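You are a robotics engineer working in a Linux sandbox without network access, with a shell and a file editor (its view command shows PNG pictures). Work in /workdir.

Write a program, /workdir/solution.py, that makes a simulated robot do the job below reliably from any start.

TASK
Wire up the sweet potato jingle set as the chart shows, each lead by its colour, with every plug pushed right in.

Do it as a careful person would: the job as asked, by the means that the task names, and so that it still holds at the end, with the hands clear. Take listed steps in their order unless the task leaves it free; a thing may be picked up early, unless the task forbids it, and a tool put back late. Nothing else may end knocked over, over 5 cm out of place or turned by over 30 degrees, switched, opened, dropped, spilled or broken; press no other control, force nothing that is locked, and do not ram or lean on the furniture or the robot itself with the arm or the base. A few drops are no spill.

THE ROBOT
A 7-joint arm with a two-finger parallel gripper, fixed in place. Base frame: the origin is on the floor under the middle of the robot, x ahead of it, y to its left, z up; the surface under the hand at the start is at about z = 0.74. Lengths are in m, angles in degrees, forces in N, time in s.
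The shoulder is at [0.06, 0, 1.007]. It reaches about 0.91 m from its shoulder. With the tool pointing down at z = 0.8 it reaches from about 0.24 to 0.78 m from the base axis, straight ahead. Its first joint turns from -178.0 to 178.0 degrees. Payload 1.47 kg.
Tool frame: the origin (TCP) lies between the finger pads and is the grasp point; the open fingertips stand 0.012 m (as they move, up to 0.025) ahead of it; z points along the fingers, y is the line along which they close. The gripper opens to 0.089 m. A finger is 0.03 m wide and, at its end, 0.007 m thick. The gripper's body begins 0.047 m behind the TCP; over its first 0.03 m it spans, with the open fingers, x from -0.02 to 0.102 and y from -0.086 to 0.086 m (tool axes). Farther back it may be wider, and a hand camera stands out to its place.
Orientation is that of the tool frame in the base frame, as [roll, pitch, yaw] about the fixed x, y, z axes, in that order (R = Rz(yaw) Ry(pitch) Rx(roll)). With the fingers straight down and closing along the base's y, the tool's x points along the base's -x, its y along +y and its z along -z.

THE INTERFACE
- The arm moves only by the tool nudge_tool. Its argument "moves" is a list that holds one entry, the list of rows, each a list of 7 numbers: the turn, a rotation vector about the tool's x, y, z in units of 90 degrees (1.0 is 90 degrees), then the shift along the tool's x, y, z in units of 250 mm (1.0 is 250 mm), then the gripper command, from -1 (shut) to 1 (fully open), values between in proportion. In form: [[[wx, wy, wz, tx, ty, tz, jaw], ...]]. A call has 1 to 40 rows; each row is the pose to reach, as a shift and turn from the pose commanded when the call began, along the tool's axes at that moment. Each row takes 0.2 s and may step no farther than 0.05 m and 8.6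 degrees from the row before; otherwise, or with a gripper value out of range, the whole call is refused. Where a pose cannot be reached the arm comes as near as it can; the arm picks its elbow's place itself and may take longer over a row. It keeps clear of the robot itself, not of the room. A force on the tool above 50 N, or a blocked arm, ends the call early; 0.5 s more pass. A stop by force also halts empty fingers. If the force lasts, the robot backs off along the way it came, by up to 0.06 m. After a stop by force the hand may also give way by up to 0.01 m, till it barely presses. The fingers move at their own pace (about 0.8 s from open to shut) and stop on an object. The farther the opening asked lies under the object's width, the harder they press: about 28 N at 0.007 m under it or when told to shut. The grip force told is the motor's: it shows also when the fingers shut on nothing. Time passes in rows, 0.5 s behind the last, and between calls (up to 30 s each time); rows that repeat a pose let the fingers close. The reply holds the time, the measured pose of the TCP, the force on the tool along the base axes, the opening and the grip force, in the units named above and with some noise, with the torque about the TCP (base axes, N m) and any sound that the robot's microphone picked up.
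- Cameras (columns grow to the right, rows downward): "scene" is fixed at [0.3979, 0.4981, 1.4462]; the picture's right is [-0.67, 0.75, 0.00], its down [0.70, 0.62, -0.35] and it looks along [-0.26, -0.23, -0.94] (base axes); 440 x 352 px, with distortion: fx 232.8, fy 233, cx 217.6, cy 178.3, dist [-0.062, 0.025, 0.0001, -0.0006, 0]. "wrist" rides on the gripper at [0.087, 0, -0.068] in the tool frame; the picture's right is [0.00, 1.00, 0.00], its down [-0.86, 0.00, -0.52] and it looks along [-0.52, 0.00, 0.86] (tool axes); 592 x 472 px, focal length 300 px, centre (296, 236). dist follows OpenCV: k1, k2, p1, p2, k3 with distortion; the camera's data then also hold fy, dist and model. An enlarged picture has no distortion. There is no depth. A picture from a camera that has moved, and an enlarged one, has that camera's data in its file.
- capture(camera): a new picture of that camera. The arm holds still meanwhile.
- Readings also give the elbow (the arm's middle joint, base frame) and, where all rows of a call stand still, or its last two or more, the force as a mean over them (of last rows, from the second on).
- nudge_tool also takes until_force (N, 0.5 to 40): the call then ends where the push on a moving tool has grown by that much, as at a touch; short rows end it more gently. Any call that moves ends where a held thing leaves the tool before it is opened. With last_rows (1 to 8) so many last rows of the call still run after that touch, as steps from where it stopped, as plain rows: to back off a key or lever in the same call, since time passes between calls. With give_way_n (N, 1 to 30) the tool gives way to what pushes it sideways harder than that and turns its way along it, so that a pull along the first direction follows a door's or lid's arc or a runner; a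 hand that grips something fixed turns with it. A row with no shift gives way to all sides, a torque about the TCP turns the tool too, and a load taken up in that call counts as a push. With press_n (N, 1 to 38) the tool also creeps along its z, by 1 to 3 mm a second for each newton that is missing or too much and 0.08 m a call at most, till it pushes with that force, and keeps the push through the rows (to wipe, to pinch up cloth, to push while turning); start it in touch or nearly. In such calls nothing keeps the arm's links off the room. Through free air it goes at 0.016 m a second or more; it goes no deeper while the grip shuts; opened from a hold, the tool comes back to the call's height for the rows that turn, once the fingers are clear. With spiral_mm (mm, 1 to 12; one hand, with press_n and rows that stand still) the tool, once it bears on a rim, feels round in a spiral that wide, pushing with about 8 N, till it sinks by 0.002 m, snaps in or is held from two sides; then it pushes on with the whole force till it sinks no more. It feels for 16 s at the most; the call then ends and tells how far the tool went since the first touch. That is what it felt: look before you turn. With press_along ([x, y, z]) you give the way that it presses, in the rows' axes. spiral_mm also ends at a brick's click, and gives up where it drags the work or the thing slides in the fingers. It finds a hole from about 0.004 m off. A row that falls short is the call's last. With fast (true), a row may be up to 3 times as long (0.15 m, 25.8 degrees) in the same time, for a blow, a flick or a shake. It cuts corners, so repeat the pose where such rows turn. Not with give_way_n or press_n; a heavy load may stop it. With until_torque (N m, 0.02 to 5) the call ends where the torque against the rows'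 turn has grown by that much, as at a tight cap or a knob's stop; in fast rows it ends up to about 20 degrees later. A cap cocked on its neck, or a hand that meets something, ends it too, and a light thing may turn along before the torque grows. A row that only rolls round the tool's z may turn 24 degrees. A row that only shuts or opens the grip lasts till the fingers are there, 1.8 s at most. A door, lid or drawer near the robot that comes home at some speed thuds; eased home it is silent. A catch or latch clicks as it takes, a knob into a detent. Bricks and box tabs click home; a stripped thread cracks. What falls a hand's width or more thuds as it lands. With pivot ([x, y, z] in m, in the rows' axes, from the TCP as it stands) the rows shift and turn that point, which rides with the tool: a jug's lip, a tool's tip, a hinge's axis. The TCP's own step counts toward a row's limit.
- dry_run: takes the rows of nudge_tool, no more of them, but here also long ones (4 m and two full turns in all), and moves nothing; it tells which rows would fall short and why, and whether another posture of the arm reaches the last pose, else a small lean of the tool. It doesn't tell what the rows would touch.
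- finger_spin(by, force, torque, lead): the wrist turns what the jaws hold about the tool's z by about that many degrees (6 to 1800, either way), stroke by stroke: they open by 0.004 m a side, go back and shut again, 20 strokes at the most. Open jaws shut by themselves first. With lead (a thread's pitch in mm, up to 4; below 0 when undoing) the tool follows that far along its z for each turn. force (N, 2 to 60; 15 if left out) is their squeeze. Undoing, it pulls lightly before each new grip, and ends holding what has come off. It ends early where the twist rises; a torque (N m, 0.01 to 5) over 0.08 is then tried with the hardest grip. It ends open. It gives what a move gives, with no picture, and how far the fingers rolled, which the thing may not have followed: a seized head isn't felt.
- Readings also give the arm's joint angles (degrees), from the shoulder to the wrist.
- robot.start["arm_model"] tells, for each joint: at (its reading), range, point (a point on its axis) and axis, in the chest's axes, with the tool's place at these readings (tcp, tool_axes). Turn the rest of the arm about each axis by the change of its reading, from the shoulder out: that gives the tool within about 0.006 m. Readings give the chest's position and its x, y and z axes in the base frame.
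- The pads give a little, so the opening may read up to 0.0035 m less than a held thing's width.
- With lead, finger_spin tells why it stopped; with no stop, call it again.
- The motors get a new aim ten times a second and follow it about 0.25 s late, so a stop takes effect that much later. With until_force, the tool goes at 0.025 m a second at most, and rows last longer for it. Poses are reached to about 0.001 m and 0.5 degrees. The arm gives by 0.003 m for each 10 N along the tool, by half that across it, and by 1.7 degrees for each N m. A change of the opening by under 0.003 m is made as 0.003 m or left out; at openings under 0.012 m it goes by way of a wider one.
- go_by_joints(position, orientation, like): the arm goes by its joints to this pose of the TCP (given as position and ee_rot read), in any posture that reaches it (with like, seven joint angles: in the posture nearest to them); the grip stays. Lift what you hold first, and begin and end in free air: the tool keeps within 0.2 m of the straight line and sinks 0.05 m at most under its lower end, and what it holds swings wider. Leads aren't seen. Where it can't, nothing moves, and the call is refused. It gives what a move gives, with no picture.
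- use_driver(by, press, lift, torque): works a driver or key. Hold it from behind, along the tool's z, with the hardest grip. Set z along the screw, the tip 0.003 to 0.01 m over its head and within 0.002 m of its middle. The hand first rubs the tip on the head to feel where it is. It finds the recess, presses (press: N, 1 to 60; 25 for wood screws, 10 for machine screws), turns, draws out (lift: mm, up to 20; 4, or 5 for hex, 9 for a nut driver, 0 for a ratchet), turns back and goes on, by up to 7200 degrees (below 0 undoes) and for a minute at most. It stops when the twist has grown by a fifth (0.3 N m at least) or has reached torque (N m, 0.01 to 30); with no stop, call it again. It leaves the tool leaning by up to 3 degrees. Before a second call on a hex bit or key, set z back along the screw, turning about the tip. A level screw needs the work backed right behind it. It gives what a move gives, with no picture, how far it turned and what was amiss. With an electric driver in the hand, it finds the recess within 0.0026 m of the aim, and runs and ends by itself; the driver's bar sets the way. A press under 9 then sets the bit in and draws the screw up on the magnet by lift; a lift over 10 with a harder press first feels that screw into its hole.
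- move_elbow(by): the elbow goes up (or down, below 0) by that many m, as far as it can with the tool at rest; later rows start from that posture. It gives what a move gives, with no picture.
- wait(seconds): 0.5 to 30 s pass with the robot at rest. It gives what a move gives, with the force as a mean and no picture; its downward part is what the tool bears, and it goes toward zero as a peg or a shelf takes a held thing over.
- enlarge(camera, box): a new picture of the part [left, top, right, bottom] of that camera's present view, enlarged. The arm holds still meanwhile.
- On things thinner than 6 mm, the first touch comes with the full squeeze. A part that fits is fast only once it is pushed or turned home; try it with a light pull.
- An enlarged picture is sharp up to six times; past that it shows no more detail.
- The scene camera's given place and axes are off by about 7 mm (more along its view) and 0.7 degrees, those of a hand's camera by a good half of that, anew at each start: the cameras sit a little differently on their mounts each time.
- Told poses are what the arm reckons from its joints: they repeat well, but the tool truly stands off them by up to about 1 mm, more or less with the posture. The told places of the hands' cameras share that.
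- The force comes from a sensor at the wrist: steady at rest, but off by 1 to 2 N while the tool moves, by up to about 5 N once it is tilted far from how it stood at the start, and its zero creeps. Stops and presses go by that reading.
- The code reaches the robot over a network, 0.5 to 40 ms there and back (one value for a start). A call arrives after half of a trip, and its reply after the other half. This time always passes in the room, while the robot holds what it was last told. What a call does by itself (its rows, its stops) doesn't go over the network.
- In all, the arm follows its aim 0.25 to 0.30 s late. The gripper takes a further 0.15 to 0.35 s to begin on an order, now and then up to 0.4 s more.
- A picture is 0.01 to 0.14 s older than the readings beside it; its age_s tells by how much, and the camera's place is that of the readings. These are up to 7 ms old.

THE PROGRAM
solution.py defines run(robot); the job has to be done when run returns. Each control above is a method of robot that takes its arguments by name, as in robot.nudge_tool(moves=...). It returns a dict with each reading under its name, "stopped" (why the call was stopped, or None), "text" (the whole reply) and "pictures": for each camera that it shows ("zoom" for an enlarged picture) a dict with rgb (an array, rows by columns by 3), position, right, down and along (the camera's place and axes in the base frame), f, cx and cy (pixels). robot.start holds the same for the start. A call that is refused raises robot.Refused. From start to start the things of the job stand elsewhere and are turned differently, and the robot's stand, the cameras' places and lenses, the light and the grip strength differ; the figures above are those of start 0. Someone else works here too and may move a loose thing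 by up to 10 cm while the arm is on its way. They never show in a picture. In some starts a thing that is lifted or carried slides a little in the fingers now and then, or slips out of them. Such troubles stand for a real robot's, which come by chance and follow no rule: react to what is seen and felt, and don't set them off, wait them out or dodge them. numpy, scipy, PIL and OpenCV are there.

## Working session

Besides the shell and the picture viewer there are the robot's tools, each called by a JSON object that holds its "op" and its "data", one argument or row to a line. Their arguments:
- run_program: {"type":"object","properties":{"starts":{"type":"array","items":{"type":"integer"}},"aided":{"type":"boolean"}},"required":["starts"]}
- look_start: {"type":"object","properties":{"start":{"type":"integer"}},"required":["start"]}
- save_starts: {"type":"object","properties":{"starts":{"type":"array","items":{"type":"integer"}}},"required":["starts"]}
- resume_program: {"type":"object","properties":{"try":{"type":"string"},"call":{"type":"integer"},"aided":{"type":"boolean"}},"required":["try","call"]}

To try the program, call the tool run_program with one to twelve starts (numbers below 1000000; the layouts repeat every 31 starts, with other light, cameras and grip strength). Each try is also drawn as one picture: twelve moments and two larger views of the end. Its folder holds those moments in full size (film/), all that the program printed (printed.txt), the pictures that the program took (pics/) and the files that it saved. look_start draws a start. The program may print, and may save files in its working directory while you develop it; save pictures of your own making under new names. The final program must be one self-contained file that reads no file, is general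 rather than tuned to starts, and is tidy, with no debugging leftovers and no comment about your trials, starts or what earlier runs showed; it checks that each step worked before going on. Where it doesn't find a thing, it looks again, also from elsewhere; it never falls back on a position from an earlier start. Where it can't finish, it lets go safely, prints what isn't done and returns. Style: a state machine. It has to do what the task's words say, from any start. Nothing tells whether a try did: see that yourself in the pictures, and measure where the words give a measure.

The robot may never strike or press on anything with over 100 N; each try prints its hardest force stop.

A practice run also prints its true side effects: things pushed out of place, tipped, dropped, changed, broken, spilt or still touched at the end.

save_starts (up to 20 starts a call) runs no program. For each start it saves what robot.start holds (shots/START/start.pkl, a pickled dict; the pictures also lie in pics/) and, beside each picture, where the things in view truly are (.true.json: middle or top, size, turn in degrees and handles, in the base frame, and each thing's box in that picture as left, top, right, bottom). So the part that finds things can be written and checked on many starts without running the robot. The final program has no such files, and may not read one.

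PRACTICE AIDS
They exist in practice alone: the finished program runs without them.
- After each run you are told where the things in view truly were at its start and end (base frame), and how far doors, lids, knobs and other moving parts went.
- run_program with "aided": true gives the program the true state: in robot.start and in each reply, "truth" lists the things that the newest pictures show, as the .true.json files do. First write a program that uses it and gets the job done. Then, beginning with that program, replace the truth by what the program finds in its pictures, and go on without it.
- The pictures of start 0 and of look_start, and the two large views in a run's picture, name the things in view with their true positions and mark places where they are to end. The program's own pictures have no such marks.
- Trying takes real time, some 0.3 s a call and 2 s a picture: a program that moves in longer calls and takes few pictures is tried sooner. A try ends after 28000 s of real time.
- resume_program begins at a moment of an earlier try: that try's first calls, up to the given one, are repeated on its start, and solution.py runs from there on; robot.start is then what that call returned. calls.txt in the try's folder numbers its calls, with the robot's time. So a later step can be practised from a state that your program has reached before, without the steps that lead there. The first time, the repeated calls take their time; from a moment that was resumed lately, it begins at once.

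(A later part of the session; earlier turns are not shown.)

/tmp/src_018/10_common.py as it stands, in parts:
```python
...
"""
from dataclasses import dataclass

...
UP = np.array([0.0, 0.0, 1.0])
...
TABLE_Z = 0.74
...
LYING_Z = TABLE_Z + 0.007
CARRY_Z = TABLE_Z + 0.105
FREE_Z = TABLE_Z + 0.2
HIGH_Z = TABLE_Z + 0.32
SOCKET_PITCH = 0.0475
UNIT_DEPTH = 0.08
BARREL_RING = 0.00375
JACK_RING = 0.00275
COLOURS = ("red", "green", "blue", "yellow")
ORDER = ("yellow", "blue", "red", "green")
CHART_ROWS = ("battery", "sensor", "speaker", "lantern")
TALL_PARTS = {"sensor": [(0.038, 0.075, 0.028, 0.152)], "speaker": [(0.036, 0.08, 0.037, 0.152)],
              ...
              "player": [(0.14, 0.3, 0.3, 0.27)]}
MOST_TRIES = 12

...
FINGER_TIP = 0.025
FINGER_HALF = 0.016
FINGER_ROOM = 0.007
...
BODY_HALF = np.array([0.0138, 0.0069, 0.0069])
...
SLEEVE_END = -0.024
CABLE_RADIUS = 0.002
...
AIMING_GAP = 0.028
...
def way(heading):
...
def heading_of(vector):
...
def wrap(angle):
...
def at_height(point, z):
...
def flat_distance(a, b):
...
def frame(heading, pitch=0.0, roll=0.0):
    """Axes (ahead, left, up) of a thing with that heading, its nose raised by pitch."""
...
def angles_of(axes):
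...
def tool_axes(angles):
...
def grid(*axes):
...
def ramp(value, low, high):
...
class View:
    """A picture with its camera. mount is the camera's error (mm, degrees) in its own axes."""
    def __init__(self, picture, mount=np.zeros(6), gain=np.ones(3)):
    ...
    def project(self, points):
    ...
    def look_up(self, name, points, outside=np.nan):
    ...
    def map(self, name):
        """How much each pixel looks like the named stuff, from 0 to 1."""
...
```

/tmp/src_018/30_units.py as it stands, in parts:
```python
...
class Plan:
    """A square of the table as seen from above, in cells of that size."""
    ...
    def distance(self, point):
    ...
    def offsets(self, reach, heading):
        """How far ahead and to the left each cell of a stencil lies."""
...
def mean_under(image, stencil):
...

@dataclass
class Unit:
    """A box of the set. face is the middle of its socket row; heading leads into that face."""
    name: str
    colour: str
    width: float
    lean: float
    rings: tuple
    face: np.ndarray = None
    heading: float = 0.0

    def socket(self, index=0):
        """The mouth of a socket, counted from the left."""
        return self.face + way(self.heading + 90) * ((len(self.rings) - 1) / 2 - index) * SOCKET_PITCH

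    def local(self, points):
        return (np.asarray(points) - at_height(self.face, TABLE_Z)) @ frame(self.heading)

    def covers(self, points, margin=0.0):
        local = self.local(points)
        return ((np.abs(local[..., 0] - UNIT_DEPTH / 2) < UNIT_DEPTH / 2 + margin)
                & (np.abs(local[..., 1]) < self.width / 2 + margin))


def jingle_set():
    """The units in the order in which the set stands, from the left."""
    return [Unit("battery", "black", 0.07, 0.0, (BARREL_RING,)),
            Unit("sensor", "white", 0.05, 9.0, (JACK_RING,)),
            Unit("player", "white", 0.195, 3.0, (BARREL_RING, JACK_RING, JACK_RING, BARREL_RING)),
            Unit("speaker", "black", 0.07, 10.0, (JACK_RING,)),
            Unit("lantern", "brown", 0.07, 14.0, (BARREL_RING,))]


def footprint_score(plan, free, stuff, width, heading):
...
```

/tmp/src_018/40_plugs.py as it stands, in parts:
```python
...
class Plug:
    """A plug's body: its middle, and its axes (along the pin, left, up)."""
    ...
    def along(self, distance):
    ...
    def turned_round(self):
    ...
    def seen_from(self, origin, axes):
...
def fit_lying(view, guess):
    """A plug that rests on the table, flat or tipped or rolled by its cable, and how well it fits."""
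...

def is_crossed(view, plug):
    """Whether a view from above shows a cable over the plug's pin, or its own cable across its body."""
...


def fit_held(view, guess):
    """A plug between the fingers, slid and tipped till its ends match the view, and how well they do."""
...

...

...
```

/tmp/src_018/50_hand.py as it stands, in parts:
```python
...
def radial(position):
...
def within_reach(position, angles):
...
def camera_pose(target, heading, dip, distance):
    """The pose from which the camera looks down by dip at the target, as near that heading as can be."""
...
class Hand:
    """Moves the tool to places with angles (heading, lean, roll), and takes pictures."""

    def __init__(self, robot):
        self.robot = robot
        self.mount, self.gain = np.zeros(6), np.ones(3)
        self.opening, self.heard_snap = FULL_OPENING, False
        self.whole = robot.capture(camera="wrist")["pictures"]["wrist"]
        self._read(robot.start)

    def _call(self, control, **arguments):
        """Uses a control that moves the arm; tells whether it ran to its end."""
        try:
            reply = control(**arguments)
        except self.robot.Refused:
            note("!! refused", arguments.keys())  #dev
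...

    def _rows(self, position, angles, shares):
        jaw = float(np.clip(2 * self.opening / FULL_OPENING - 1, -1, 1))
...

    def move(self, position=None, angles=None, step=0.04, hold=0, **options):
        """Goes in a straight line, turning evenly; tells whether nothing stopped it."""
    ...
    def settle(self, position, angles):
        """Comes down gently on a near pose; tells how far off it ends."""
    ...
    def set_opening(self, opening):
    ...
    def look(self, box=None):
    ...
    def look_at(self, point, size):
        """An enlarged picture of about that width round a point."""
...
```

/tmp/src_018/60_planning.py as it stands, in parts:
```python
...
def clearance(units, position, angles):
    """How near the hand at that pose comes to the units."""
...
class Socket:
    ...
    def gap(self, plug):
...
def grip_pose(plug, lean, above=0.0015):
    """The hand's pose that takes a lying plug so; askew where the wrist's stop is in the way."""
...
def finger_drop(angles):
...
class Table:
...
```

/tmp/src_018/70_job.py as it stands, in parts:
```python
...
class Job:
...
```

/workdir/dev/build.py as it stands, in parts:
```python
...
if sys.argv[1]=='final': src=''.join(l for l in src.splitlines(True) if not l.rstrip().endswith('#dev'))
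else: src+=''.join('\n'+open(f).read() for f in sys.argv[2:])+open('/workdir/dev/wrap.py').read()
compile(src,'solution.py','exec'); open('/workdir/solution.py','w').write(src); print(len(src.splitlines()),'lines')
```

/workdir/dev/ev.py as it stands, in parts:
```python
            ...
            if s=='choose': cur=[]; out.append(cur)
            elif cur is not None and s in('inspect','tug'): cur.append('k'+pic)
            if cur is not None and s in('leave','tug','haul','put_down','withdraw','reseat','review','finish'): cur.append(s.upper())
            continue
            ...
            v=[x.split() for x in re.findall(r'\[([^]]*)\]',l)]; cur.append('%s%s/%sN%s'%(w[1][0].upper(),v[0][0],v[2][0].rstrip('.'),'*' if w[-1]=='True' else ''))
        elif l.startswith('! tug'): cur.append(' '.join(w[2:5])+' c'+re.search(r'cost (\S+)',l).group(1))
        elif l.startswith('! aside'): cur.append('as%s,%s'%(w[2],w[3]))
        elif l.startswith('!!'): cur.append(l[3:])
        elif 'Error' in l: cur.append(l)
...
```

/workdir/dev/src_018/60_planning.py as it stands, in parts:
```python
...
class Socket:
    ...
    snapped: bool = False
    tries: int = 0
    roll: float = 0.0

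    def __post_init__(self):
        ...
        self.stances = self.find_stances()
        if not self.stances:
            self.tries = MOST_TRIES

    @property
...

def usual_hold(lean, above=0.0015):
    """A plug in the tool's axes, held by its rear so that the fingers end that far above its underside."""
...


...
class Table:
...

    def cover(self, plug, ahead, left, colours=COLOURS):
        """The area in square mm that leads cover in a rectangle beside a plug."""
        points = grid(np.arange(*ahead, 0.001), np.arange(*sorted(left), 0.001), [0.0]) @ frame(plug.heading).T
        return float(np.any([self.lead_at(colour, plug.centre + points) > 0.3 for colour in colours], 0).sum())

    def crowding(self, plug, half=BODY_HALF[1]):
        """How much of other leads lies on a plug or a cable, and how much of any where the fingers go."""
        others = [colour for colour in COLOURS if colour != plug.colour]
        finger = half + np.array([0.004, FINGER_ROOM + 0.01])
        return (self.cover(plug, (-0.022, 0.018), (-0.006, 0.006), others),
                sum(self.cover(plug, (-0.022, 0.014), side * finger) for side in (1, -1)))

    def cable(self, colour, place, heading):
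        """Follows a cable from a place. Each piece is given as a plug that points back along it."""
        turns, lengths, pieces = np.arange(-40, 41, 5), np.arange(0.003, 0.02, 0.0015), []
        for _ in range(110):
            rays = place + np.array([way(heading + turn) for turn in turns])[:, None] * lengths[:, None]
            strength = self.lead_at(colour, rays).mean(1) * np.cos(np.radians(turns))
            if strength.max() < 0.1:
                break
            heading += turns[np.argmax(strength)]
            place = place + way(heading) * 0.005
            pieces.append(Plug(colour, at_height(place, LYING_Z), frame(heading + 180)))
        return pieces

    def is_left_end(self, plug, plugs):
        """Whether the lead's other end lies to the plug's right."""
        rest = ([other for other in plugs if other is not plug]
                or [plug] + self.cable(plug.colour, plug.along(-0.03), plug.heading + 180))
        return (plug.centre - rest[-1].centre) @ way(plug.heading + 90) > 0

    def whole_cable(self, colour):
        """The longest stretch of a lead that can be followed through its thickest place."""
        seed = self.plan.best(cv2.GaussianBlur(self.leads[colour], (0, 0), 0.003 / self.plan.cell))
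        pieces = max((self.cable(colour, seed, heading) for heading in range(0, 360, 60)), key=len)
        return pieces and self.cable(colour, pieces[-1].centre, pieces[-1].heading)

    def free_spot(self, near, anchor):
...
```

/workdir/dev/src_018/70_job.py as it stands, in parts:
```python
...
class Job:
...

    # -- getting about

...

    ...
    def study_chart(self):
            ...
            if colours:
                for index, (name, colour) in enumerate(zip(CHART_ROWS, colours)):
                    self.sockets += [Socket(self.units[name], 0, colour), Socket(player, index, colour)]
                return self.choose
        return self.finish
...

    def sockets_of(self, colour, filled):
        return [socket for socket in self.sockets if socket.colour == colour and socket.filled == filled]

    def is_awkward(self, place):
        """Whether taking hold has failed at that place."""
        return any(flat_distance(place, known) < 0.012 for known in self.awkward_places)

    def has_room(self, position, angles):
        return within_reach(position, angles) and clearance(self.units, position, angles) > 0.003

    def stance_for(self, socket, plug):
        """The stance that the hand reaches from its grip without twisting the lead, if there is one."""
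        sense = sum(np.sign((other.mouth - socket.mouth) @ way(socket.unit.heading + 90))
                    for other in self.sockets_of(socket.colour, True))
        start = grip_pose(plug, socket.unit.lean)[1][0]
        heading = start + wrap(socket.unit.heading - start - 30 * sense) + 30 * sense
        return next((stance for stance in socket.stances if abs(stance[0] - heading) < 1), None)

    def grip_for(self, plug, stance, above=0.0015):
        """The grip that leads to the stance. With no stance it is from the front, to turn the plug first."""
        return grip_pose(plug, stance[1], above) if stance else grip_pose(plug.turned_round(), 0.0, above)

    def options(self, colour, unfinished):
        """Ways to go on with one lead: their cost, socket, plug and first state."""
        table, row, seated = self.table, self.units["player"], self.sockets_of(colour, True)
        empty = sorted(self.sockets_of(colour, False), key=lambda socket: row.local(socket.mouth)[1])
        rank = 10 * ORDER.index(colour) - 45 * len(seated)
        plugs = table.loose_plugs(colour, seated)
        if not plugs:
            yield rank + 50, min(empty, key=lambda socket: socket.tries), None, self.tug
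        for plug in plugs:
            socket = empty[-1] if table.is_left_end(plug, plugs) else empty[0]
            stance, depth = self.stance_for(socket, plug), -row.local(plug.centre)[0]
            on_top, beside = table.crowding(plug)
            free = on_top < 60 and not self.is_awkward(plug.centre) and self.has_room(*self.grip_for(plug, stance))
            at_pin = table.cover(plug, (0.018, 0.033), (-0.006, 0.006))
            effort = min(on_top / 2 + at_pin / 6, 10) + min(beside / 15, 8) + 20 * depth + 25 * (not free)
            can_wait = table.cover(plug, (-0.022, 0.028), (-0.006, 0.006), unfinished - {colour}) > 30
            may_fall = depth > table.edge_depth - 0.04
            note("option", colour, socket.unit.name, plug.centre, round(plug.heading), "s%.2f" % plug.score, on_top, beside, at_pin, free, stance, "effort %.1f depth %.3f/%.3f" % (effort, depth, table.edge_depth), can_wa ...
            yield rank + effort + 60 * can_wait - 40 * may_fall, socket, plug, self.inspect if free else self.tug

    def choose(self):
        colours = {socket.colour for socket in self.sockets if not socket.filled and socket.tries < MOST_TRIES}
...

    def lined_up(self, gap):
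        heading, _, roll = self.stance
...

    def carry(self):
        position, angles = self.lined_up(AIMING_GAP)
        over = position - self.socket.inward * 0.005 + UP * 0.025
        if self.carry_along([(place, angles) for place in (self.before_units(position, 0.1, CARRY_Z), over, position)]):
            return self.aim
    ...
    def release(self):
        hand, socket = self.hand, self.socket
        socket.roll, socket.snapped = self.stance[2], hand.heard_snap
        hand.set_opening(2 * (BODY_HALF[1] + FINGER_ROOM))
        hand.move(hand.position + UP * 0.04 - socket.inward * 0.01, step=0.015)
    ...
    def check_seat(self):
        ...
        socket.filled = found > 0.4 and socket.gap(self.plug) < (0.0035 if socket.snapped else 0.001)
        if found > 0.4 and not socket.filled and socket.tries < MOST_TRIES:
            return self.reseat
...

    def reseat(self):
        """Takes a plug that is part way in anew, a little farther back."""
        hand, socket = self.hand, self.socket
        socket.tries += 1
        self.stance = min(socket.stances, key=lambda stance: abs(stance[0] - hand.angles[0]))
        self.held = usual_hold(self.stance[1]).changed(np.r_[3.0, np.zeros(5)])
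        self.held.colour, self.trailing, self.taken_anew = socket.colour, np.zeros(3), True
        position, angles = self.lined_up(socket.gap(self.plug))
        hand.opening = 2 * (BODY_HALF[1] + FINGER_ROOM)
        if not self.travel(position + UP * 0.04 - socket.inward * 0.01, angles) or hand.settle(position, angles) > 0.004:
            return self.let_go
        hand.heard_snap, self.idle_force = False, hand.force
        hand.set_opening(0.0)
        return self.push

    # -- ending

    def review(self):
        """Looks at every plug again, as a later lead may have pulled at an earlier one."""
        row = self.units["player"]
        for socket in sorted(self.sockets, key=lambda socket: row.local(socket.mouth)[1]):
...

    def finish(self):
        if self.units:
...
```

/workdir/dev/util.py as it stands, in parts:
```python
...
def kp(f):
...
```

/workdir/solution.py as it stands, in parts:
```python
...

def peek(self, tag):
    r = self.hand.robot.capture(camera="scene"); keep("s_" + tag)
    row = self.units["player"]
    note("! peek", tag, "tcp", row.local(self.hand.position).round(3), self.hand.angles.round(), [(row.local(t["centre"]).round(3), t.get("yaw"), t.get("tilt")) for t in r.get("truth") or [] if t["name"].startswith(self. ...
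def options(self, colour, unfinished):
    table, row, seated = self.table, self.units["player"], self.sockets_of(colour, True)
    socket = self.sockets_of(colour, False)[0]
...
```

View /tmp/m.png

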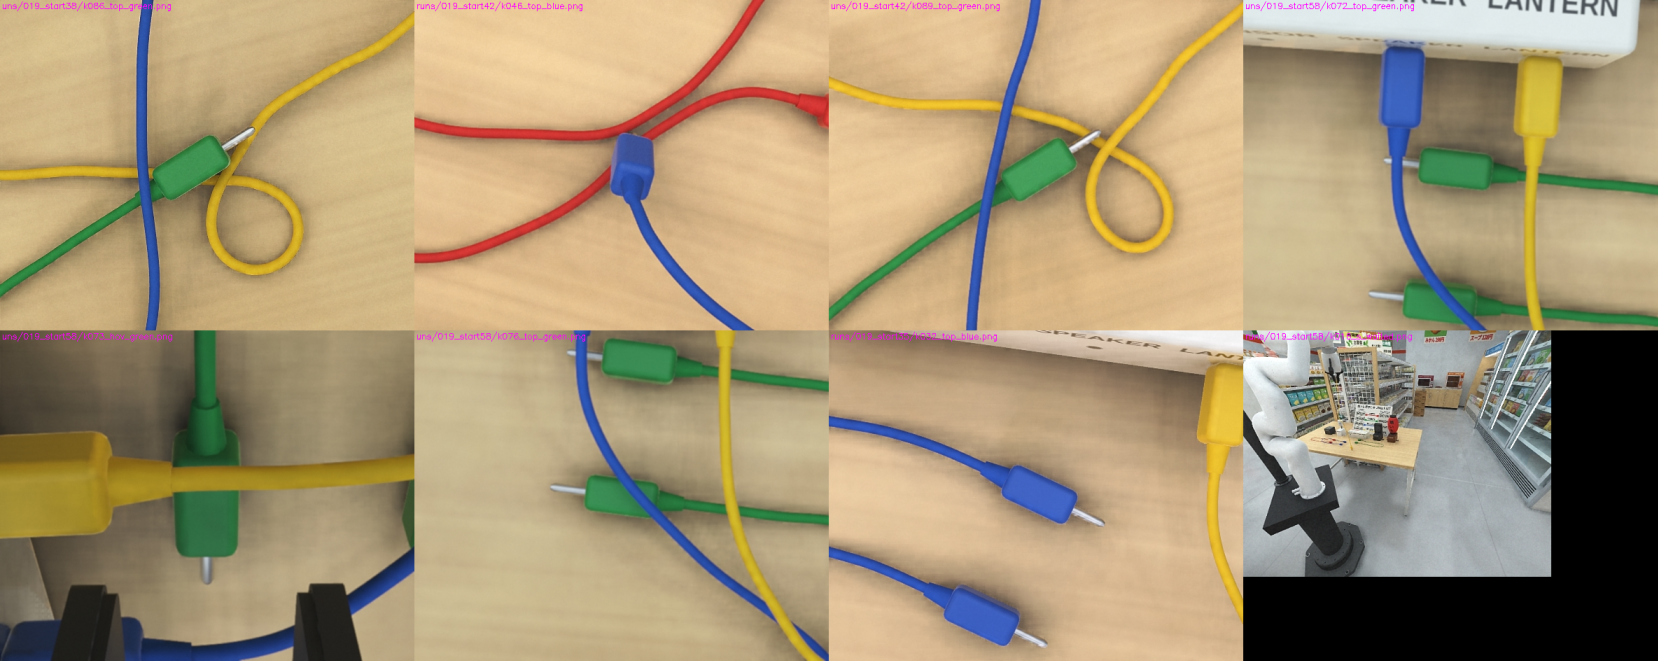

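```bash
cd /workdir/dev; cat > t_order.py <<'EOF'
from util import *
import itertools
lib(globals())
LAT=dict(red=(.344,.071),green=(.205,.024),blue=(-.205,-.024),yellow=(-.345,-.071))
def vee(c):
    a,b=LAT[c]; d=np.sqrt(.2**2-(a-b)**2/4)+.05
    return np.concatenate([np.linspace(p,q,20) for s in (a,b) for p,q in (((0,s),(.05,s)),((.05,s),(d,(a+b)/2)))])
seen={}
for d in sorted(glob.glob('/workdir/runs/01[2-9]_*')):
    s=int(d.split('start')[1])%31; F=sorted(glob.glob(d+'/k*_t.pkl'))[:2]
    if len(F)==2: seen[s]=F
R={}
for s,F in sorted(seen.items()):
    P=[kp(f) for f in F]
    if 'units' not in P[0]: continue
    U={u.name:u for u in jingle_set()}
    for k,(f,h) in P[0]['units'].items(): U[k].face,U[k].heading=f,h
    row=U['player']; t=Table([View(p,p['mount'],p['gain']) for p in P],Plan(row.face-way(row.heading)*.17,.48,.0015),U)
    L={c:[row.local(p.along(-.005))[:2]*[-1,1] for p in t.loose_plugs(c,[])] for c in COLOURS}
    def room(order): return min(max([min(np.linalg.norm(vee(e)-p,axis=1).min() for e in order[:i]) for p in L[c]]+[0]) for i,c in enumerate(order) if i)
    R[s]={o:room(o) for o in itertools.permutations(COLOURS)}
    b=max(R[s],key=R[s].get); print(s,' '.join(c[0]+''.join('(%.0f,%.0f)'%tuple(p*100) for p in L[c]) for c in COLOURS),''.join(c[0] for c in b),'%.3f'%R[s][b])
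S=sorted(((sum(R[s][o]>.03 for s in R),np.mean([min(R[s][o],.05) for s in R]).round(3),''.join(c[0] for c in o)) for o in R[7]),reverse=True); print(len(R),[(int(a),float(b),c) for a,b,c in S])
EOF
python3 t_order.py
```

```text
0 r(22,18)(17,16) g(5,-12)(9,-15) b(4,11)(9,11) y(17,-20)(22,-19) brgy 0.065
1 r(17,17)(22,15) g(5,-5)(10,-6) b(6,5)(11,5) y(26,-7)(21,-10) rbgy 0.023
2 r(25,12)(20,12) g(15,-12)(10,-11) b(15,14)(10,12) y(23,-0)(18,-2) brgy 0.059
3 r(16,20)(20,17) g(8,-11)(12,-13) b(10,9)(15,11) y(18,-6)(13,-5) gybr 0.040
4 r(19,12)(24,14) g(8,-15)(13,-16) b(5,-1)(10,1) y(18,-7)(23,-8) rybg 0.038
5 r(19,13)(24,11) g(7,-13)(12,-12) b(5,-2)(9,1) y(18,-11)(23,-10) rgyb 0.043
6 r(21,9)(26,7) g(8,-2)(13,-2) b(4,7)(8,10) y(22,-11)(27,-10) gybr 0.052
7 r(21,3)(26,5) g(9,-13)(14,-12) b(5,7)(9,10) y(19,-6)(15,-3) gybr 0.050
8 r(24,4)(18,4) g(10,-10)(5,-8) b(7,12)(12,13) y(23,-19)(18,-19) gybr 0.072
9 r(18,6)(23,5) g(6,-4)(11,-6) b(8,11)(12,13) y(26,-11)(21,-10) gybr 0.058
10 r(16,19)(20,22) g(11,-14)(7,-12) b(13,6)(18,5) y(23,-8)(19,-5) rbgy 0.040
11 r(7,0)(13,1) g(9,-10)(14,-9) b(7,8)(12,9) y(26,2)(21,3) brgy 0.055
12 r(6,16)(11,17) g(7,-11)(11,-10) b(12,9)(7,7) y(18,-1)(13,-2) brgy 0.073
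13 r(15,18)(21,15) g(3,-2)(9,-1) b(17,7)(12,8) y(16,-18)(22,-17) rbgy 0.026
14 r(19,11)(24,9) g(3,-9)(8,-11) b(4,16)(9,19) y(16,-7)(21,-7) rgyb 0.043
15 r(27,3)(22,4) g(8,-5)(13,-3) b(3,12)(8,15) y(25,-18)(20,-15) gybr 0.081
20 r(24,12)(19,10) g(10,-8)(5,-11) b(3,10)(8,13) y(15,3)(10,2) brgy 0.040
25 r(17,14)(21,16) g(6,-12)(11,-11) b(18,3)(13,4) y(16,-20)(10,-19) rgyb 0.051
27 r(10,20)(15,20) g(4,-5)(9,-5) b(11,7)(16,8) y(21,-8)(17,-11) rbgy 0.025
29 r(21,16)(1,38) g(4,-6)(10,-5) b(6,17)(5,18) y(21,2)(16,4) rbgy 0.040
20 [(14, 0.036, 'brgy'), (11, 0.033, 'gybr'), (10, 0.031, 'gbyr'), (10, 0.031, 'gbry'), (10, 0.031, 'bgyr'), (10, 0.031, 'bgry'), (10, 0.027, 'rbgy'), (8, 0.027, 'rgyb'), (7, 0.024, 'rgby'), (6, 0.027, 'ygbr'), (6, 0.024, 'ybrg'), (6, 0.024, 'byrg'), (6, 0.024, 'bryg'), (4, 0.022, 'yrgb'), (4, 0.022, 'ybgr'), (4, 0.022, 'rygb'), (4, 0.022, 'gyrb'), (4, 0.022, 'gryb'), (4, 0.022, 'grby'), (4, 0.022, 'bygr'), (4, 0.02, 'yrbg'), (4, 0.02, 'rybg'), (4, 0.02, 'rbyg'), (3, 0.02, 'ygrb')]
```

```bash
cd /workdir && grep -A34 "k056_held" runs/018_start40/log.txt | sed 's/stopped in row/st/' | cut -c1-150; python3 dev/mont.py /tmp/m.png 4 0.7 runs/018_start40/k05[5678]*.png runs/018_start40/k01[456]*.png runs/018_start40/k048*.png
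```

```text
   [pic k056_held_red]
> held red [0.4143 0.4439 0.774 ] a 45 7.4 -4 q1.86 ch [0.8 7.5 1.  0.2 0.9] 
! ring [10.4  0.  -0. ] [0.1 0.6 0. ]
== enter
  #315 t698/1193 0.4201 0.4538 0.7979 a 45 -4 -4 F 0 -0 -0 w14.0 q 36 38 20 94 -19 56 -161 until_force=5 
  #316 t700/1198 0.4265 0.4600 0.7958 a 45 -5 -4 F -0 -0 -2 w14.0 q 37 40 20 91 -19 58 -161 until_force=5 st 7: the force on the tool changed by as mu
! touch [-3.9  0.1 -2.3] [ 0. -1. -4.] [-0.  0. -1.] False
== push
  #317 t701/1199 0.4256 0.4594 0.7966 a 44 -5 -4 F -3 0 -4 w14.0 q 37 40 20 91 -19 58 -161 
  #318 t702/1200 0.4257 0.4594 0.7965 a 45 -5 -4 F -8 -0 -4 w14.0 q 37 40 20 91 -19 58 -161 
  #319 t703/1201 0.4259 0.4594 0.7966 a 45 -5 -4 F -11 -1 -4 w14.0 q 37 40 20 91 -18 58 -161 
  #320 t704/1202 0.4261 0.4594 0.7960 a 45 -5 -4 F -16 -2 -4 w14.0 q 37 40 20 91 -19 58 -161 
  #321 t704/1203 0.4262 0.4596 0.7962 a 45 -5 -4 F -19 -1 -6 w14.0 q 37 40 20 90 -19 58 -161 
  #322 t705/1204 0.4261 0.4597 0.7960 a 44 -5 -4 F -23 -1 -7 w14.0 q 37 40 20 91 -19 58 -160 
  #323 t706/1206 0.4263 0.4596 0.7961 a 45 -5 -4 F -25 -1 -8 w14.0 q 37 40 20 91 -19 58 -161 
  #324 t707/1207 0.4262 0.4596 0.7959 a 45 -5 -4 F -27 -1 -9 w14.0 q 37 40 20 91 -19 58 -161 
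  #325 t708/1208 0.4262 0.4596 0.7959 a 45 -5 -4 F -28 -2 -8 w14.0 q 37 40 20 91 -19 58 -161 
  #326 t709/1209 0.4263 0.4597 0.7960 a 45 -5 -4 F -28 -2 -8 w14.0 q 37 40 20 91 -19 58 -161 
  #327 t710/1210 0.4263 0.4596 0.7959 a 45 -5 -4 F -28 -3 -8 w14.0 q 36 40 20 91 -19 58 -161 
  #328 t712/1212 0.4264 0.4597 0.7960 a 45 -5 -4 F -1 -0 -0 w14.0 q 36 40 20 91 -19 58 -161 st 2: the arm was blocked; the commanded pose is now the m
  #329 t713/1213 0.4264 0.4597 0.7959 a 45 -5 -4 F -5 -1 -1 w14.0 q 36 40 20 91 -19 58 -161 
  #330 t714/1214 0.4263 0.4598 0.7958 a 45 -5 -4 F -8 -1 -2 w14.0 q 36 40 20 91 -19 58 -161 
! pushed [-4.   0.  -2.2] [ 0. -0. -4.] [-8. -0. -2.] False
  #331 t714/1215 0.4260 0.4597 0.7962 a 44 -5 -4 F -3 -0 -9 w14.0 q 36 40 20 91 -19 58 -160 
   [pic k057_held_red]
> held red [0.4303 0.4616 0.7721] a 44 -4.9 -4 q1.90 ch [ 0.5 -4.5  1.   0.   1. ] 
== release
  #333 t717/1219 0.4260 0.4597 0.7961 a 44 -5 -4 F 0 -0 0 w28.1 q 36 40 20 91 -19 58 -160 
  #334 t718/1220 0.4203 0.4535 0.8410 a 44 -4 -4 F 0 -0 -0 w28.1 q 35 34 22 93 -18 61 -161 
   [pic k058_seat_red]
> seat red [0.4323 0.4634 0.774 ] a 45 -0.0 -4 q0.00 ch [0. 0. 0. 0. 0. 0. 0.]  gap 1.0
== let_go
  #336 t724/1223 0.3705 0.4045 0.9404 a 44 -4 -4 F 0 -0 -1 w28.1 q 30 14 26 105 -10 68 -164 until_force=4 
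== choose
  #337 t725/1224 0.3348 0.3689 1.0596 a 44 -4 -4 F 0 -1 -0 w28.1 q 28 0 27 101 -3 84 -169 
```

View /tmp/m.png

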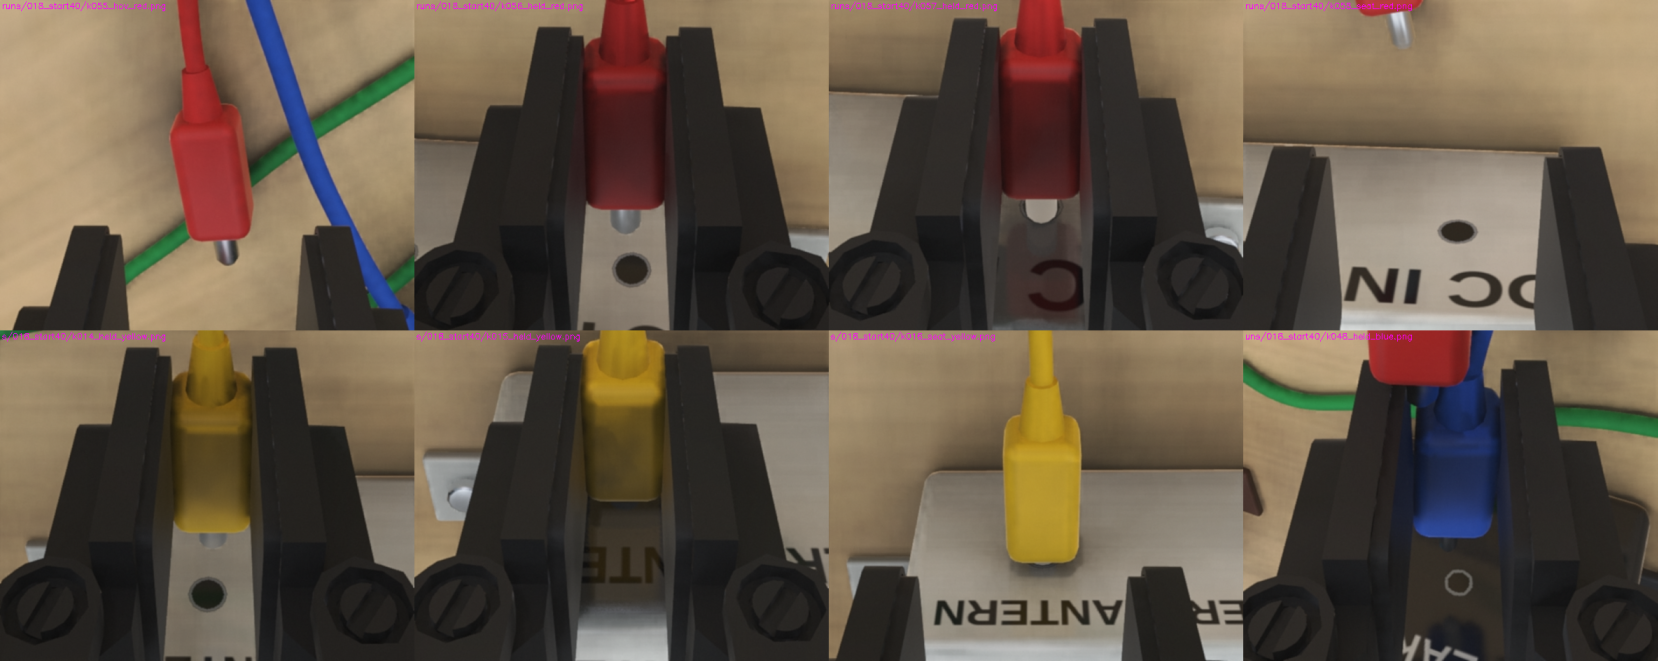

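```bash
cd /workdir && grep -h -B1 "== carry" runs/01[6-9]*/log.txt | grep -o " w[0-9.]*" | sort | uniq -c | tr '\n' ' '; python3 - <<'EOF'
def sub(f,a,b,n=1):
    s=open(f).read(); assert s.count(a)>=1,(f,a); 
    if n==1: assert s.count(a)==1,(f,a,s.count(a))
    open(f,'w').write(s.replace(a,b))
def between(f,a,b,new):
    s=open(f).read(); i=s.index(a); j=s.index(b,i) if b else len(s); open(f,'w').write(s[:i]+new+s[j:])
open('dev/ed.py','w').write('''def sub(f,a,b,n=1):
    s=open(f).read(); assert s.count(a)>=1,(f,a)
    if n==1: assert s.count(a)==1,(f,a,s.count(a))
    open(f,'w').write(s.replace(a,b))
def between(f,a,b,new):
    s=open(f).read(); i=s.index(a); j=s.index(b,i) if b else len(s); open(f,'w').write(s[:i]+new+s[j:])
C,K,U,S,P,H,L,J=['/workdir/src/'+x for x in('10_common.py','20_calibration.py','30_units.py','32_sockets.py','40_plugs.py','50_hand.py','60_planning.py','70_job.py')]
''')
C,U,P,H,L,J=['src/'+x for x in('10_common.py','30_units.py','40_plugs.py','50_hand.py','60_planning.py','70_job.py')]
sub(C,'ORDER = ("yellow", "blue", "red", "green")\n','')
sub(C,'HIGH_Z = TABLE_Z + 0.32\n','HIGH_Z = TABLE_Z + 0.32\nHANGING_Z = TABLE_Z + 0.6\nLEAD_SPAN = 0.48\n')
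sub(C,'MOST_TRIES = 12','MOST_TRIES = 24')
between(P,'def is_crossed','def fit_held','')
sub(L,'''    tries: int = 0
    roll: float = 0.0
''','''    roll: float = 0.0
''')
sub(L,'''        if not self.stances:
            self.tries = MOST_TRIES
''','')
sub(L,'''@dataclass
class Socket:''','''def finger_clearance(plug, position, angles):
    """How near the half open fingers at that pose come to a plug."""
    places = np.linspace(SLEEVE_END, BODY_HALF[0], 10)
    local = (np.array([plug.along(x) for x in places]) - position) @ tool_axes(angles)
    beyond = np.maximum(np.c_[np.abs(local[:, :2]), local[:, 2]] - [FINGER_HALF, 0.026, FINGER_TIP], 0.0)
    return (np.linalg.norm(beyond, axis=1) - np.where(places > -BODY_HALF[0], BODY_HALF[1], CABLE_RADIUS)).min()


@dataclass
class Socket:''')
sub(L,'''def usual_hold(''','''@dataclass
class Lead:
    """A lead with its two sockets: first that of its unit, then that of the player."""
    colour: str
    sockets: list
    tries: int = 0
    misses: int = 0

    @property
    def seated(self):
        return [socket for socket in self.sockets if socket.filled]

    @property
    def empty(self):
        return [socket for socket in self.sockets if not socket.filled]

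    @property
    def is_open(self):
        return bool(self.empty) and self.tries < MOST_TRIES and all(socket.stances for socket in self.sockets)

    @property
    def outward(self):
        """The way along the row from the player to the lead's unit."""
        return way(heading_of(self.sockets[0].mouth - self.sockets[1].mouth))

    def course(self):
        """Points along the V in which the lead will lie once it is plugged in."""
        ends = [socket.mouth - socket.inward * 0.05 for socket in self.sockets]
        sag = np.sqrt(max((LEAD_SPAN - 0.08) ** 2 - flat_distance(*ends) ** 2, 0.0)) / 2
        return np.concatenate([np.linspace(end, np.mean(ends, 0) - self.sockets[0].inward * sag, 20) for end in ends])


def usual_hold(''')
between(L,'    def cover(self','', '''    def cover(self, plug, ahead, left, colours=COLOURS):
        """The area in square mm that leads cover in a rectangle beside a plug."""
        points = grid(np.arange(*ahead, 0.001), np.arange(*sorted(left), 0.001), [0.0]) @ frame(plug.heading).T
        return float(np.any([self.lead_at(colour, plug.centre + points) > 0.3 for colour in colours], 0).sum())

    def crowding(self, plug):
        """How much of other leads lies on a plug, and how much of any where the fingers go."""
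        finger = BODY_HALF[1] + np.array([0.004, FINGER_ROOM + 0.01])
        return (self.cover(plug, (-0.022, 0.013), (-0.001, 0.0015), set(COLOURS) - {plug.colour}),
                sum(self.cover(plug, (-0.022, 0.014), side * finger) for side in (1, -1)))

    def others(self, colour):
        return np.max([self.leads[other] for other in COLOURS if other != colour], 0)

    def pinch_places(self, colour):
        """Straight pieces of a cable with room for the fingers, the best first, each given as a plug."""
        plan, own, others = self.plan, np.minimum(self.leads[colour], 0.5), self.others(colour)
        best, headings = np.zeros_like(own), np.zeros_like(own)
        for heading in range(0, 180, 10):
            ahead, aside = np.abs(plan.offsets(0.04, heading))
            clutter = (mean_under(own, (ahead < 0.02) & (aside > 0.007) & (aside < 0.022))
                       + mean_under(others, (ahead < 0.028) & (aside < 0.025)))
            score = mean_under(own, (ahead < 0.02) & (aside < 0.0015)) / (1 + 30 * clutter)
            headings[score > best] = heading
            best = np.maximum(best, score)
        best *= (0.5 + ramp(self.depth, 0.05, 0.12)) * (self.depth < self.edge_depth - 0.01)
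        while best.max() > 0.04:
            centre = plan.best(best) + UP * LYING_Z
            yield Plug(colour, centre, frame(headings.ravel()[np.argmax(best)]))
            best *= plan.distance(centre) > 0.015

    def bare_spot(self, colour, cost):
        """A place for a plug that is clear of the other leads, of the units and of the edge, and costs little."""
        room = ndimage.distance_transform_edt(self.others(colour) < 0.3) * self.plan.cell
        astray = np.maximum(0.0, np.maximum(0.11 - self.depth, self.depth - self.edge_depth + 0.08))
        return self.plan.best(np.minimum(room, 0.06) - astray - cost) + UP * LYING_Z
''')
between(J,'    def __init__(self, robot):','    # -- getting about','''    def __init__(self, robot):
        self.hand = Hand(robot)
        self.middle = way(heading_of(self.hand.position)) * 0.47
        self.units, self.leads, self.awkward_places = {}, [], []
        self.table = self.lead = self.socket = self.plug = self.held = self.stance = None
        self.above, self.idle_force, self.taken_anew = 0.0, np.zeros(3), False

    @property
    def sockets(self):
        return [socket for lead in self.leads for socket in lead.sockets]

''')
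sub(J,'''                for index, (name, colour) in enumerate(zip(CHART_ROWS, colours)):
                    self.sockets += [Socket(self.units[name], 0, colour), Socket(player, index, colour)]
''','''                self.leads = [Lead(colour, [Socket(self.units[name], 0, colour), Socket(player, index, colour)])
                              for index, (name, colour) in enumerate(zip(CHART_ROWS, colours))]
''')
between(J,'    def sockets_of','    def lined_up','''    def is_awkward(self, place):
        """Whether taking hold has failed at that place."""
        return any(flat_distance(place, known) < 0.012 for known in self.awkward_places)

    def has_room(self, position, angles):
        seated = [finger_clearance(socket.plug(), position, angles) for socket in self.sockets if socket.filled]
        return within_reach(position, angles) and min([clearance(self.units, position, angles)] + seated) > 0.003

    def options(self, lead):
        """Ways to go on with one lead: their cost, plug and first state."""
        yield 60 - 25 * lead.misses * len(lead.seated), None, self.unplug if lead.seated else self.tug
        plugs = self.table.loose_plugs(lead.colour, lead.seated)
        for plug in plugs:
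            on_top, beside = self.table.crowding(plug)
            left = sum((plug.centre - other.centre) @ plug.axes[:, 1] for other in plugs)
            would_twist = left * (lead.outward @ way(self.units["player"].heading + 90)) < 0
            note("option", lead.colour, plug.centre, round(plug.heading), "s%.2f" % plug.score, on_top, beside, would_twist, self.has_room(*grip_pose(plug, lead.stance_for(plug)[1])))  #dev
            if not self.is_awkward(plug.centre) and self.has_room(*grip_pose(plug, lead.stance_for(plug)[1])):
                yield min(2 * on_top, 25) + min(beside / 10, 20) + 5 * would_twist, plug, self.inspect

    def rank(self, lead, options):
        """The cost of taking up a lead now: high where it would bury the plugs of another."""
        if lead.seated:
            return -200.0
        burial = 0.0
        for colour in set(options) - {lead.colour}:
            rooms = [min(flat_distance(plug.centre, point) for point in lead.course())
                     for _, plug, _ in options[colour] if plug is not None]
            burial += np.interp(max(rooms, default=1.0), (0.02, 0.055), (20.0, 0.0))
        at_edge = self.table.leads[lead.colour][np.abs(self.table.depth - self.table.edge_depth) < 0.035].sum()
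        note("rank", lead.colour, round(burial), round(at_edge))  #dev
        return burial - min(at_edge / 10, 15)

    def choose(self):
        leads, player = [lead for lead in self.leads if lead.is_open], self.units["player"]
        if not leads:
            return self.review
        self.overlook()
        views = [self.hand.look(box) for box in ((0, 20, 320, 276), (272, 20, 592, 276))]
        for view in views: keep("t", view, units={k: (u.face, u.heading) for k, u in self.units.items()})  #dev
        self.table = Table(views, Plan(player.face - way(player.heading) * 0.17, 0.48, 0.0015), self.units)
        options = {lead.colour: sorted(self.options(lead), key=lambda option: option[0]) for lead in leads}
        self.lead = min(leads, key=lambda lead: self.rank(lead, options) + options[lead.colour][0][0] + 2 * lead.tries)
        _, self.plug, state = options[self.lead.colour][0]
        self.socket, self.taken_anew = self.lead.empty[0], False
        self.lead.tries += 1
        self.lead.misses += 1
        return state

    def inspect(self):
        hand, guess = self.hand, self.plug
        self.travel(*camera_pose(guess.centre, radial(guess.centre) + 180, 88, 0.3))
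        view = hand.look_at(guess.centre, 0.16)
        keep("top_" + guess.colour, view)  #dev
        near = Table([view], Plan(guess.centre, 0.08, 0.001), self.units)
        plugs = near.loose_plugs(guess.colour, self.lead.seated)
        if not plugs:
            return self.leave
        plug, found = fit_lying(view, min(plugs, key=lambda plug: flat_distance(plug.centre, guess.centre)))
        on_top, beside = near.crowding(plug)
        report("top", plug, found, on_top, beside)  #dev
        if found < 0.55 or on_top > 5 or flat_distance(plug.centre, guess.centre) > 0.012:
            return self.leave
        self.plug, self.above = Plug(plug.colour, plug.centre, frame(plug.heading)), 0.005 if beside > 5 else 0.0015
        self.stance = self.lead.stance_for(self.plug)
        note("stance", self.socket.unit.name, self.stance)  #dev
        return self.grasp

    def grasp(self):
        hand = self.hand
        position, angles = grip_pose(self.plug, self.stance[1], self.above)
        hand.opening = 2 * (BODY_HALF[1] + FINGER_ROOM)
        if not (self.has_room(position, angles) and self.travel(position + UP * 0.045, angles)):
            return self.leave
        view = hand.look_at(self.plug.centre, 0.09)
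        keep("hov_" + self.plug.colour, view)  #dev
        plug, found = fit_lying(view, self.plug)
        report("hover", plug, found)  #dev
        plug.axes = frame(self.plug.heading, angles_of(plug.axes)[1])
        position, angles = grip_pose(plug, self.stance[1], self.above)
        if (found < 0.6 or flat_distance(plug.centre, self.plug.centre) > 0.005 or abs(angles[0] - hand.angles[0]) > 30
                or not self.has_room(position, angles) or hand.settle(position, angles) + self.above > 0.008):
            return self.leave
        hand.set_opening(0.0)
        if abs(hand.width - 2 * BODY_HALF[1]) > 0.0013:
            return self.leave
        centre = plug.seen_from(hand.position, hand.axes).centre * [1, 0, 1]
        self.held = Plug(plug.colour, centre, usual_hold(self.stance[1]).axes)
        return self.lift

    def leave(self):
        """Leaves a plug that can't be taken as it lies."""
        self.awkward_places.append(self.plug.centre)
        return self.let_go

    def let_go(self):
        """Opens a little and rises gently, giving in to any loop that hangs on the fingers."""
        hand, pull = self.hand, np.zeros(3)
        if hand.opening == 0.0:
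            hand.set_opening(hand.width + 2 * FINGER_ROOM)
        for _ in range(8):
            if hand.position[2] > FREE_Z - 0.01:
                break
            hand.move(self.before_units(hand.position + pull, 0.1, FREE_Z), step=0.02, until_force=4)
            pull = np.clip(hand.force * 0.015, -0.05, 0.05)
        return self.choose

    # -- moving a lead

    def glide(self, position, angles=None):
        """Takes what is held to a pose; tells whether it got there without a snag or a slip."""
        return self.hand.move(position, angles, step=0.02, until_force=7) and self.hand.width > CABLE_RADIUS

    def lift(self):
        """Draws the pin from under whatever may lie across it, and lifts the plug."""
        hand = self.hand
        back = hand.position - way(hand.angles[0]) * 0.02 + UP * 0.005
        if self.has_room(back, hand.angles):
            self.glide(back)
        if not self.rise():
            return self.put_down
        return self.carry if self.lead.seated else self.hoist

    def rise(self):
        position = self.hand.position
        return self.glide(position + UP * 0.02) and self.glide(self.before_units(position, 0.1, CARRY_Z))

    def hang(self, turn):
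        """Raises the lead till it hangs free of the others, and turns the wrist that far from its stop."""
        player = self.units["player"]
        place = player.face - way(player.heading) * 0.15
        bearing = radial(place)
        return (self.glide(at_height(place, HANGING_Z - 0.2), (self.hand.heading_at(place), 0.0, 0.0))
                and self.glide(at_height(place, HANGING_Z), (bearing + turn, 30 * np.cos(np.radians(turn)), 0.0)))

    def hoist(self):
        """Hangs a lead from its first plug and sets the other one down in the open, within reach of the player."""
        hand, table, lead, mouth = self.hand, self.table, self.lead, self.socket.mouth
        if not self.hang(25 if self.stance[0] < radial(mouth) + 180 else 335):
            return self.lay_out
        peek(self, "turned")  #dev
        cost = np.maximum(np.abs(table.plan.distance(mouth) - 0.34) - 0.05, 0.0) + 0.1 * np.abs(table.depth - 0.18)
        cost += (table.plan.points - mouth) @ lead.outward > 0
        for place in lead.landings:
            cost += np.maximum(0.06 - table.plan.distance(place), 0.0)
        spot = table.bare_spot(lead.colour, cost)
        lead.landings.append(spot)
        note("! spot", self.units["player"].local(spot))  #dev
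        position, angles = self.lined_up(AIMING_GAP)
        end = self.before_units(position, 0.12, LYING_Z)
        rise = np.sqrt(max(LEAD_SPAN ** 2 - flat_distance(end, spot) ** 2, 0.04))
        over = spot + way(hand.angles[0]) * 0.04 - way(heading_of(end - spot)) * 0.03 + UP * LEAD_SPAN
        if self.glide(over) and self.glide(end + UP * rise, angles):
            peek(self, "laid")  #dev
            return self.carry
        return self.lay_out

    def carry(self):
        position, angles = self.lined_up(AIMING_GAP)
        over = position - self.socket.inward * 0.005 + UP * 0.025
        if all(self.glide(place, angles) for place in (self.before_units(position, 0.1, CARRY_Z), over, position)):
            if not self.lead.seated: peek(self, "there")  #dev
            return self.aim
        return self.put_down

    def lower_at(self, place):
        """Slackens the lead in hand, takes it to a place as far as it follows, and lowers it to the table."""
        hand = self.hand
        if hand.width > CABLE_RADIUS:
            slack = self.before_units(hand.position, 0.1, min(hand.position[2], CARRY_Z))
            hand.move(slack, step=0.02, until_force=20)
            self.glide(at_height(place, CARRY_Z), (hand.heading_at(place), 0.0, 0.0))
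            hand.move(at_height(hand.position, TABLE_Z + 0.005 + finger_drop(hand.angles)), step=0.004, until_force=8)
        return self.let_go

    def put_down(self):
        return self.lower_at(self.table.bare_spot(self.lead.colour, 0.2 * self.table.plan.distance(self.hand.position)))

    def lay_out(self):
        """Lowers a hanging lead aslant, so that its ends come to lie stretched out before the units."""
        hand, player = self.hand, self.units["player"]
        end = at_height(player.face - way(player.heading) * 0.16 + self.lead.outward * 0.3, CARRY_Z)
        if hand.width > CABLE_RADIUS and hand.position[2] > FREE_Z:
            hand.move(hand.position - UP * 0.08, step=0.02)
            self.glide(end, (hand.heading_at(end), 0.0, 0.0))
        return self.lower_at(hand.position)

    # -- freeing a lead

    def tug(self):
        """Takes a lead whose plugs can't be taken by its cable, to lay it on top of the others."""
        hand, colour = self.hand, self.lead.colour
        grips = ((piece, grip_pose(side, lean, 0.0005)) for piece in self.table.pinch_places(colour)
                 if not self.is_awkward(piece.centre) for lean in (0, -15, 15) for side in (piece, piece.turned_round()))
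        piece, pose = next(((piece, pose) for piece, pose in grips if self.has_room(*pose)), (None, None))
        if piece is None:
            self.awkward_places.clear()
            return self.choose
        position, angles = pose
        note("! tug", colour, self.units["player"].local(piece.centre), angles)  #dev
        self.awkward_places.append(piece.centre)
        hand.opening = 2 * (CABLE_RADIUS + FINGER_ROOM)
        if not self.travel(position + UP * 0.06, angles):
            return self.let_go
        view = hand.look_at(piece.centre, 0.09)
        keep("tug_" + colour, view)  #dev
        aside = cable_offset(view, piece)
        note("! aside", aside)  #dev
        if aside is None or not self.has_room(position + aside, angles) or hand.settle(position + aside, angles) > 0.012:
            return self.let_go
        hand.set_opening(0.0)
        if hand.width > CABLE_RADIUS and self.rise():
            self.hang(180)
        return self.lay_out

    def take_seated(self, gap, farther_back):
        """Takes hold of the plug that stands that far out of the socket; tells whether that worked."""
        hand, socket = self.hand, self.socket
        self.stance = min(socket.stances, key=lambda stance: abs(stance[2] - socket.roll))
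        hold = usual_hold(self.stance[1])
        self.held = Plug(socket.colour, hold.along(farther_back), hold.axes)
        position, angles = self.lined_up(gap)
        hand.opening = 2 * (BODY_HALF[1] + FINGER_ROOM)
        if not (self.travel(self.before_units(position, 0.1, FREE_Z), angles)
                and hand.move(position + UP * 0.04 - socket.inward * 0.01, angles, step=0.02)
                and hand.settle(position, angles) < 0.004):
            return False
        hand.heard_snap, self.idle_force = False, hand.force
        hand.set_opening(0.0)
        return abs(hand.width - 2 * BODY_HALF[1]) < 0.003

    def unplug(self):
        """Pulls out the seated end of a lead whose other end can't be taken, to hang the lead anew."""
        self.socket = self.lead.seated[0]
        if not self.take_seated(0.0, 0.0):
            return self.let_go
        if not self.hand.move(*self.lined_up(AIMING_GAP), step=0.003, hold=1) or self.check_hold() is None:
            self.hand.heard_snap = self.socket.snapped
            return self.release
        self.socket.filled = False
        self.socket = self.lead.empty[0]
        self.stance = self.socket.stances[0]
        return self.hoist if self.rise() else self.put_down

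    # -- plugging in

''')
between(J,'''    def carry(self):
        position, angles = self.lined_up(AIMING_GAP)
        over = position - self.socket.inward * 0.005 + UP * 0.025
        if self.carry_along''','    def aim','')
sub(J,'''        socket.roll, socket.snapped = self.stance[2], hand.heard_snap
''','''        socket.roll, socket.snapped, self.lead.misses = self.stance[2], hand.heard_snap, 0
''')
sub(J,'if found > 0.4 and not socket.filled and socket.tries < MOST_TRIES:','if found > 0.4 and not socket.filled and self.lead.is_open:')
between(J,'    def reseat','    def finish','''    def reseat(self):
        """Takes a plug that is part way in anew, a little farther back."""
        self.lead.tries += 1
        self.taken_anew = True
        return self.push if self.take_seated(self.socket.gap(self.plug), 0.003) else self.let_go

    # -- ending

    def review(self):
        """Looks at every plug again, as a later lead may have pulled at an earlier one."""
        row = self.units["player"]
        places = [(lead, socket) for lead in self.leads for socket in lead.sockets]
        for self.lead, self.socket in sorted(places, key=lambda place: row.local(place[1].mouth)[1]):
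            self.travel(*camera_pose(self.socket.plug().centre, self.socket.unit.heading, 40, 0.2))
            mend = self.check_seat()
            if self.lead.is_open:
                return mend or self.choose
        return self.finish

''')
sub(L,'''    misses: int = 0
''','''    misses: int = 0
    landings: list = field(default_factory=list)
''')
sub(C,'from dataclasses import dataclass','from dataclasses import dataclass, field')
sub(L,'''    def course(self):''','''    def stance_for(self, plug):
        """The stance at the next socket; with the other end seated, the one that twists the lead least."""
        socket = self.empty[0]
        if not self.seated:
            return socket.stances[0]
        sense = np.sign((self.seated[0].mouth - socket.mouth) @ way(socket.unit.heading + 90))
        start = grip_pose(plug, socket.unit.lean)[1][0]
        return min(socket.stances, key=lambda stance: abs(stance[0] - start - 60 * sense))

    def course(self):''')
sub(H,'''    def _rows(self''','''    def heading_at(self, place):
        """The heading nearest to the present one that the wrist can hold with ease at that place."""
        return float(np.clip(self.angles[0], radial(place) + 20, radial(place) + 340))

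    def _rows(self''')
open(P,'a').write('''

def cable_offset(view, piece):
    """How far to the side of where it was thought to be a piece of cable lies, or None where it doesn't show."""
    aside = np.arange(-0.012, 0.0121, 0.0005)
    points = grid(np.arange(-0.012, 0.004, 0.001), aside, [TABLE_Z + CABLE_RADIUS - LYING_Z]) @ piece.axes.T
    profile = view.look_up(piece.colour, piece.centre + points, 0.0).reshape(-1, len(aside)).mean(0)
    profile = ndimage.gaussian_filter1d(profile, 3.0, mode="constant") * (1 - 20 * np.abs(aside))
    return piece.axes[:, 1] * aside[np.argmax(profile)] if profile.max() > 0.2 else None
''')
open('dev/wrap.py','a').write('''def peek(self, tag):
    if DEV["truth"] is None: return
    r = self.hand.robot.capture(camera="scene"); keep("s_" + tag); row = self.units["player"]; DEV["truth"] = DEV["truth"] or []
    T = sorted([row.local(t["centre"]) for t in r.get("truth") or [] if t["name"] == self.lead.colour + " plug"], key=lambda p: p[2])
    note("! peek", tag, "tcp %.2f %.2f %.2f" % tuple(row.local(self.hand.position)), *["plug %.2f %.2f %.3f" % tuple(p) for p in T[:1]])
''')
sub('dev/ev.py',"'leave','tug','haul','put_down',","'leave','tug','unplug','lay_out','put_down',")
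sub('dev/ev.py',"s in('inspect','tug')","s in('inspect','tug','unplug')")
between('dev/ev.py',"        elif l.startswith('! tug')","        elif l.startswith('!!')","        elif l.startswith('! tug'): cur.append(w[2])\n        elif l.startswith('! aside None'): cur.append('nocable')\n")
EOF
python3 dev/build.py dev; python3 -m pyflakes solution.py 2>/dev/null | head
cat > dev/t_pinch.py <<'EOF'
from util import *
lib(globals()); import itertools,time
ims=[]
for a in sys.argv[1:]:
    d,k,c=a.split(':'); F=[f for f in sorted(glob.glob('/workdir/runs/%s/k*_t.pkl'%d)) if int(f[-9:-6])<=int(k)][-2:]
    P=[kp(f) for f in F]; U={u.name:u for u in jingle_set()}
    for n,(f,h) in P[0]['units'].items(): U[n].face,U[n].heading=f,h
    row=U['player']; V=[View(p,p['mount'],p['gain']) for p in P]; t=Table(V,Plan(row.face-way(row.heading)*.17,.48,.0015),U)
    t0=time.time(); Q=list(t.pinch_places(c)); print(len(Q),time.time()-t0); I=[bgr(v) for v in V]
    for i,q in enumerate(Q[:8]):
        for v,im in zip(V,I):
            a,b=[tuple(map(int,v.project(q.along(x)))) for x in(-.015,.015)]; cv2.line(im,a,b,(255,255,255),1); cv2.putText(im,str(i),tuple(map(int,v.project(q.centre))),0,.6,(0,0,0),2)
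    ims.append(np.hstack([I[0][:,:548],I[1][:,44:]]))
mont(ims,'/tmp/m.png',2,.8)
EOF
cd dev; python3 t_pinch.py 019_start58:71:green 018_start42:65:red 018_start38:57:blue 018_start40:111:yellow
```

```text
     31  w13.9      75  w14.0      74  w14.1       1  w14.3       3  w14.4       2  w14.8       1  w15.6 1575 lines
34 2.268249750137329
42 2.3233110904693604
25 1.9744303226470947
51 2.4930670261383057
```

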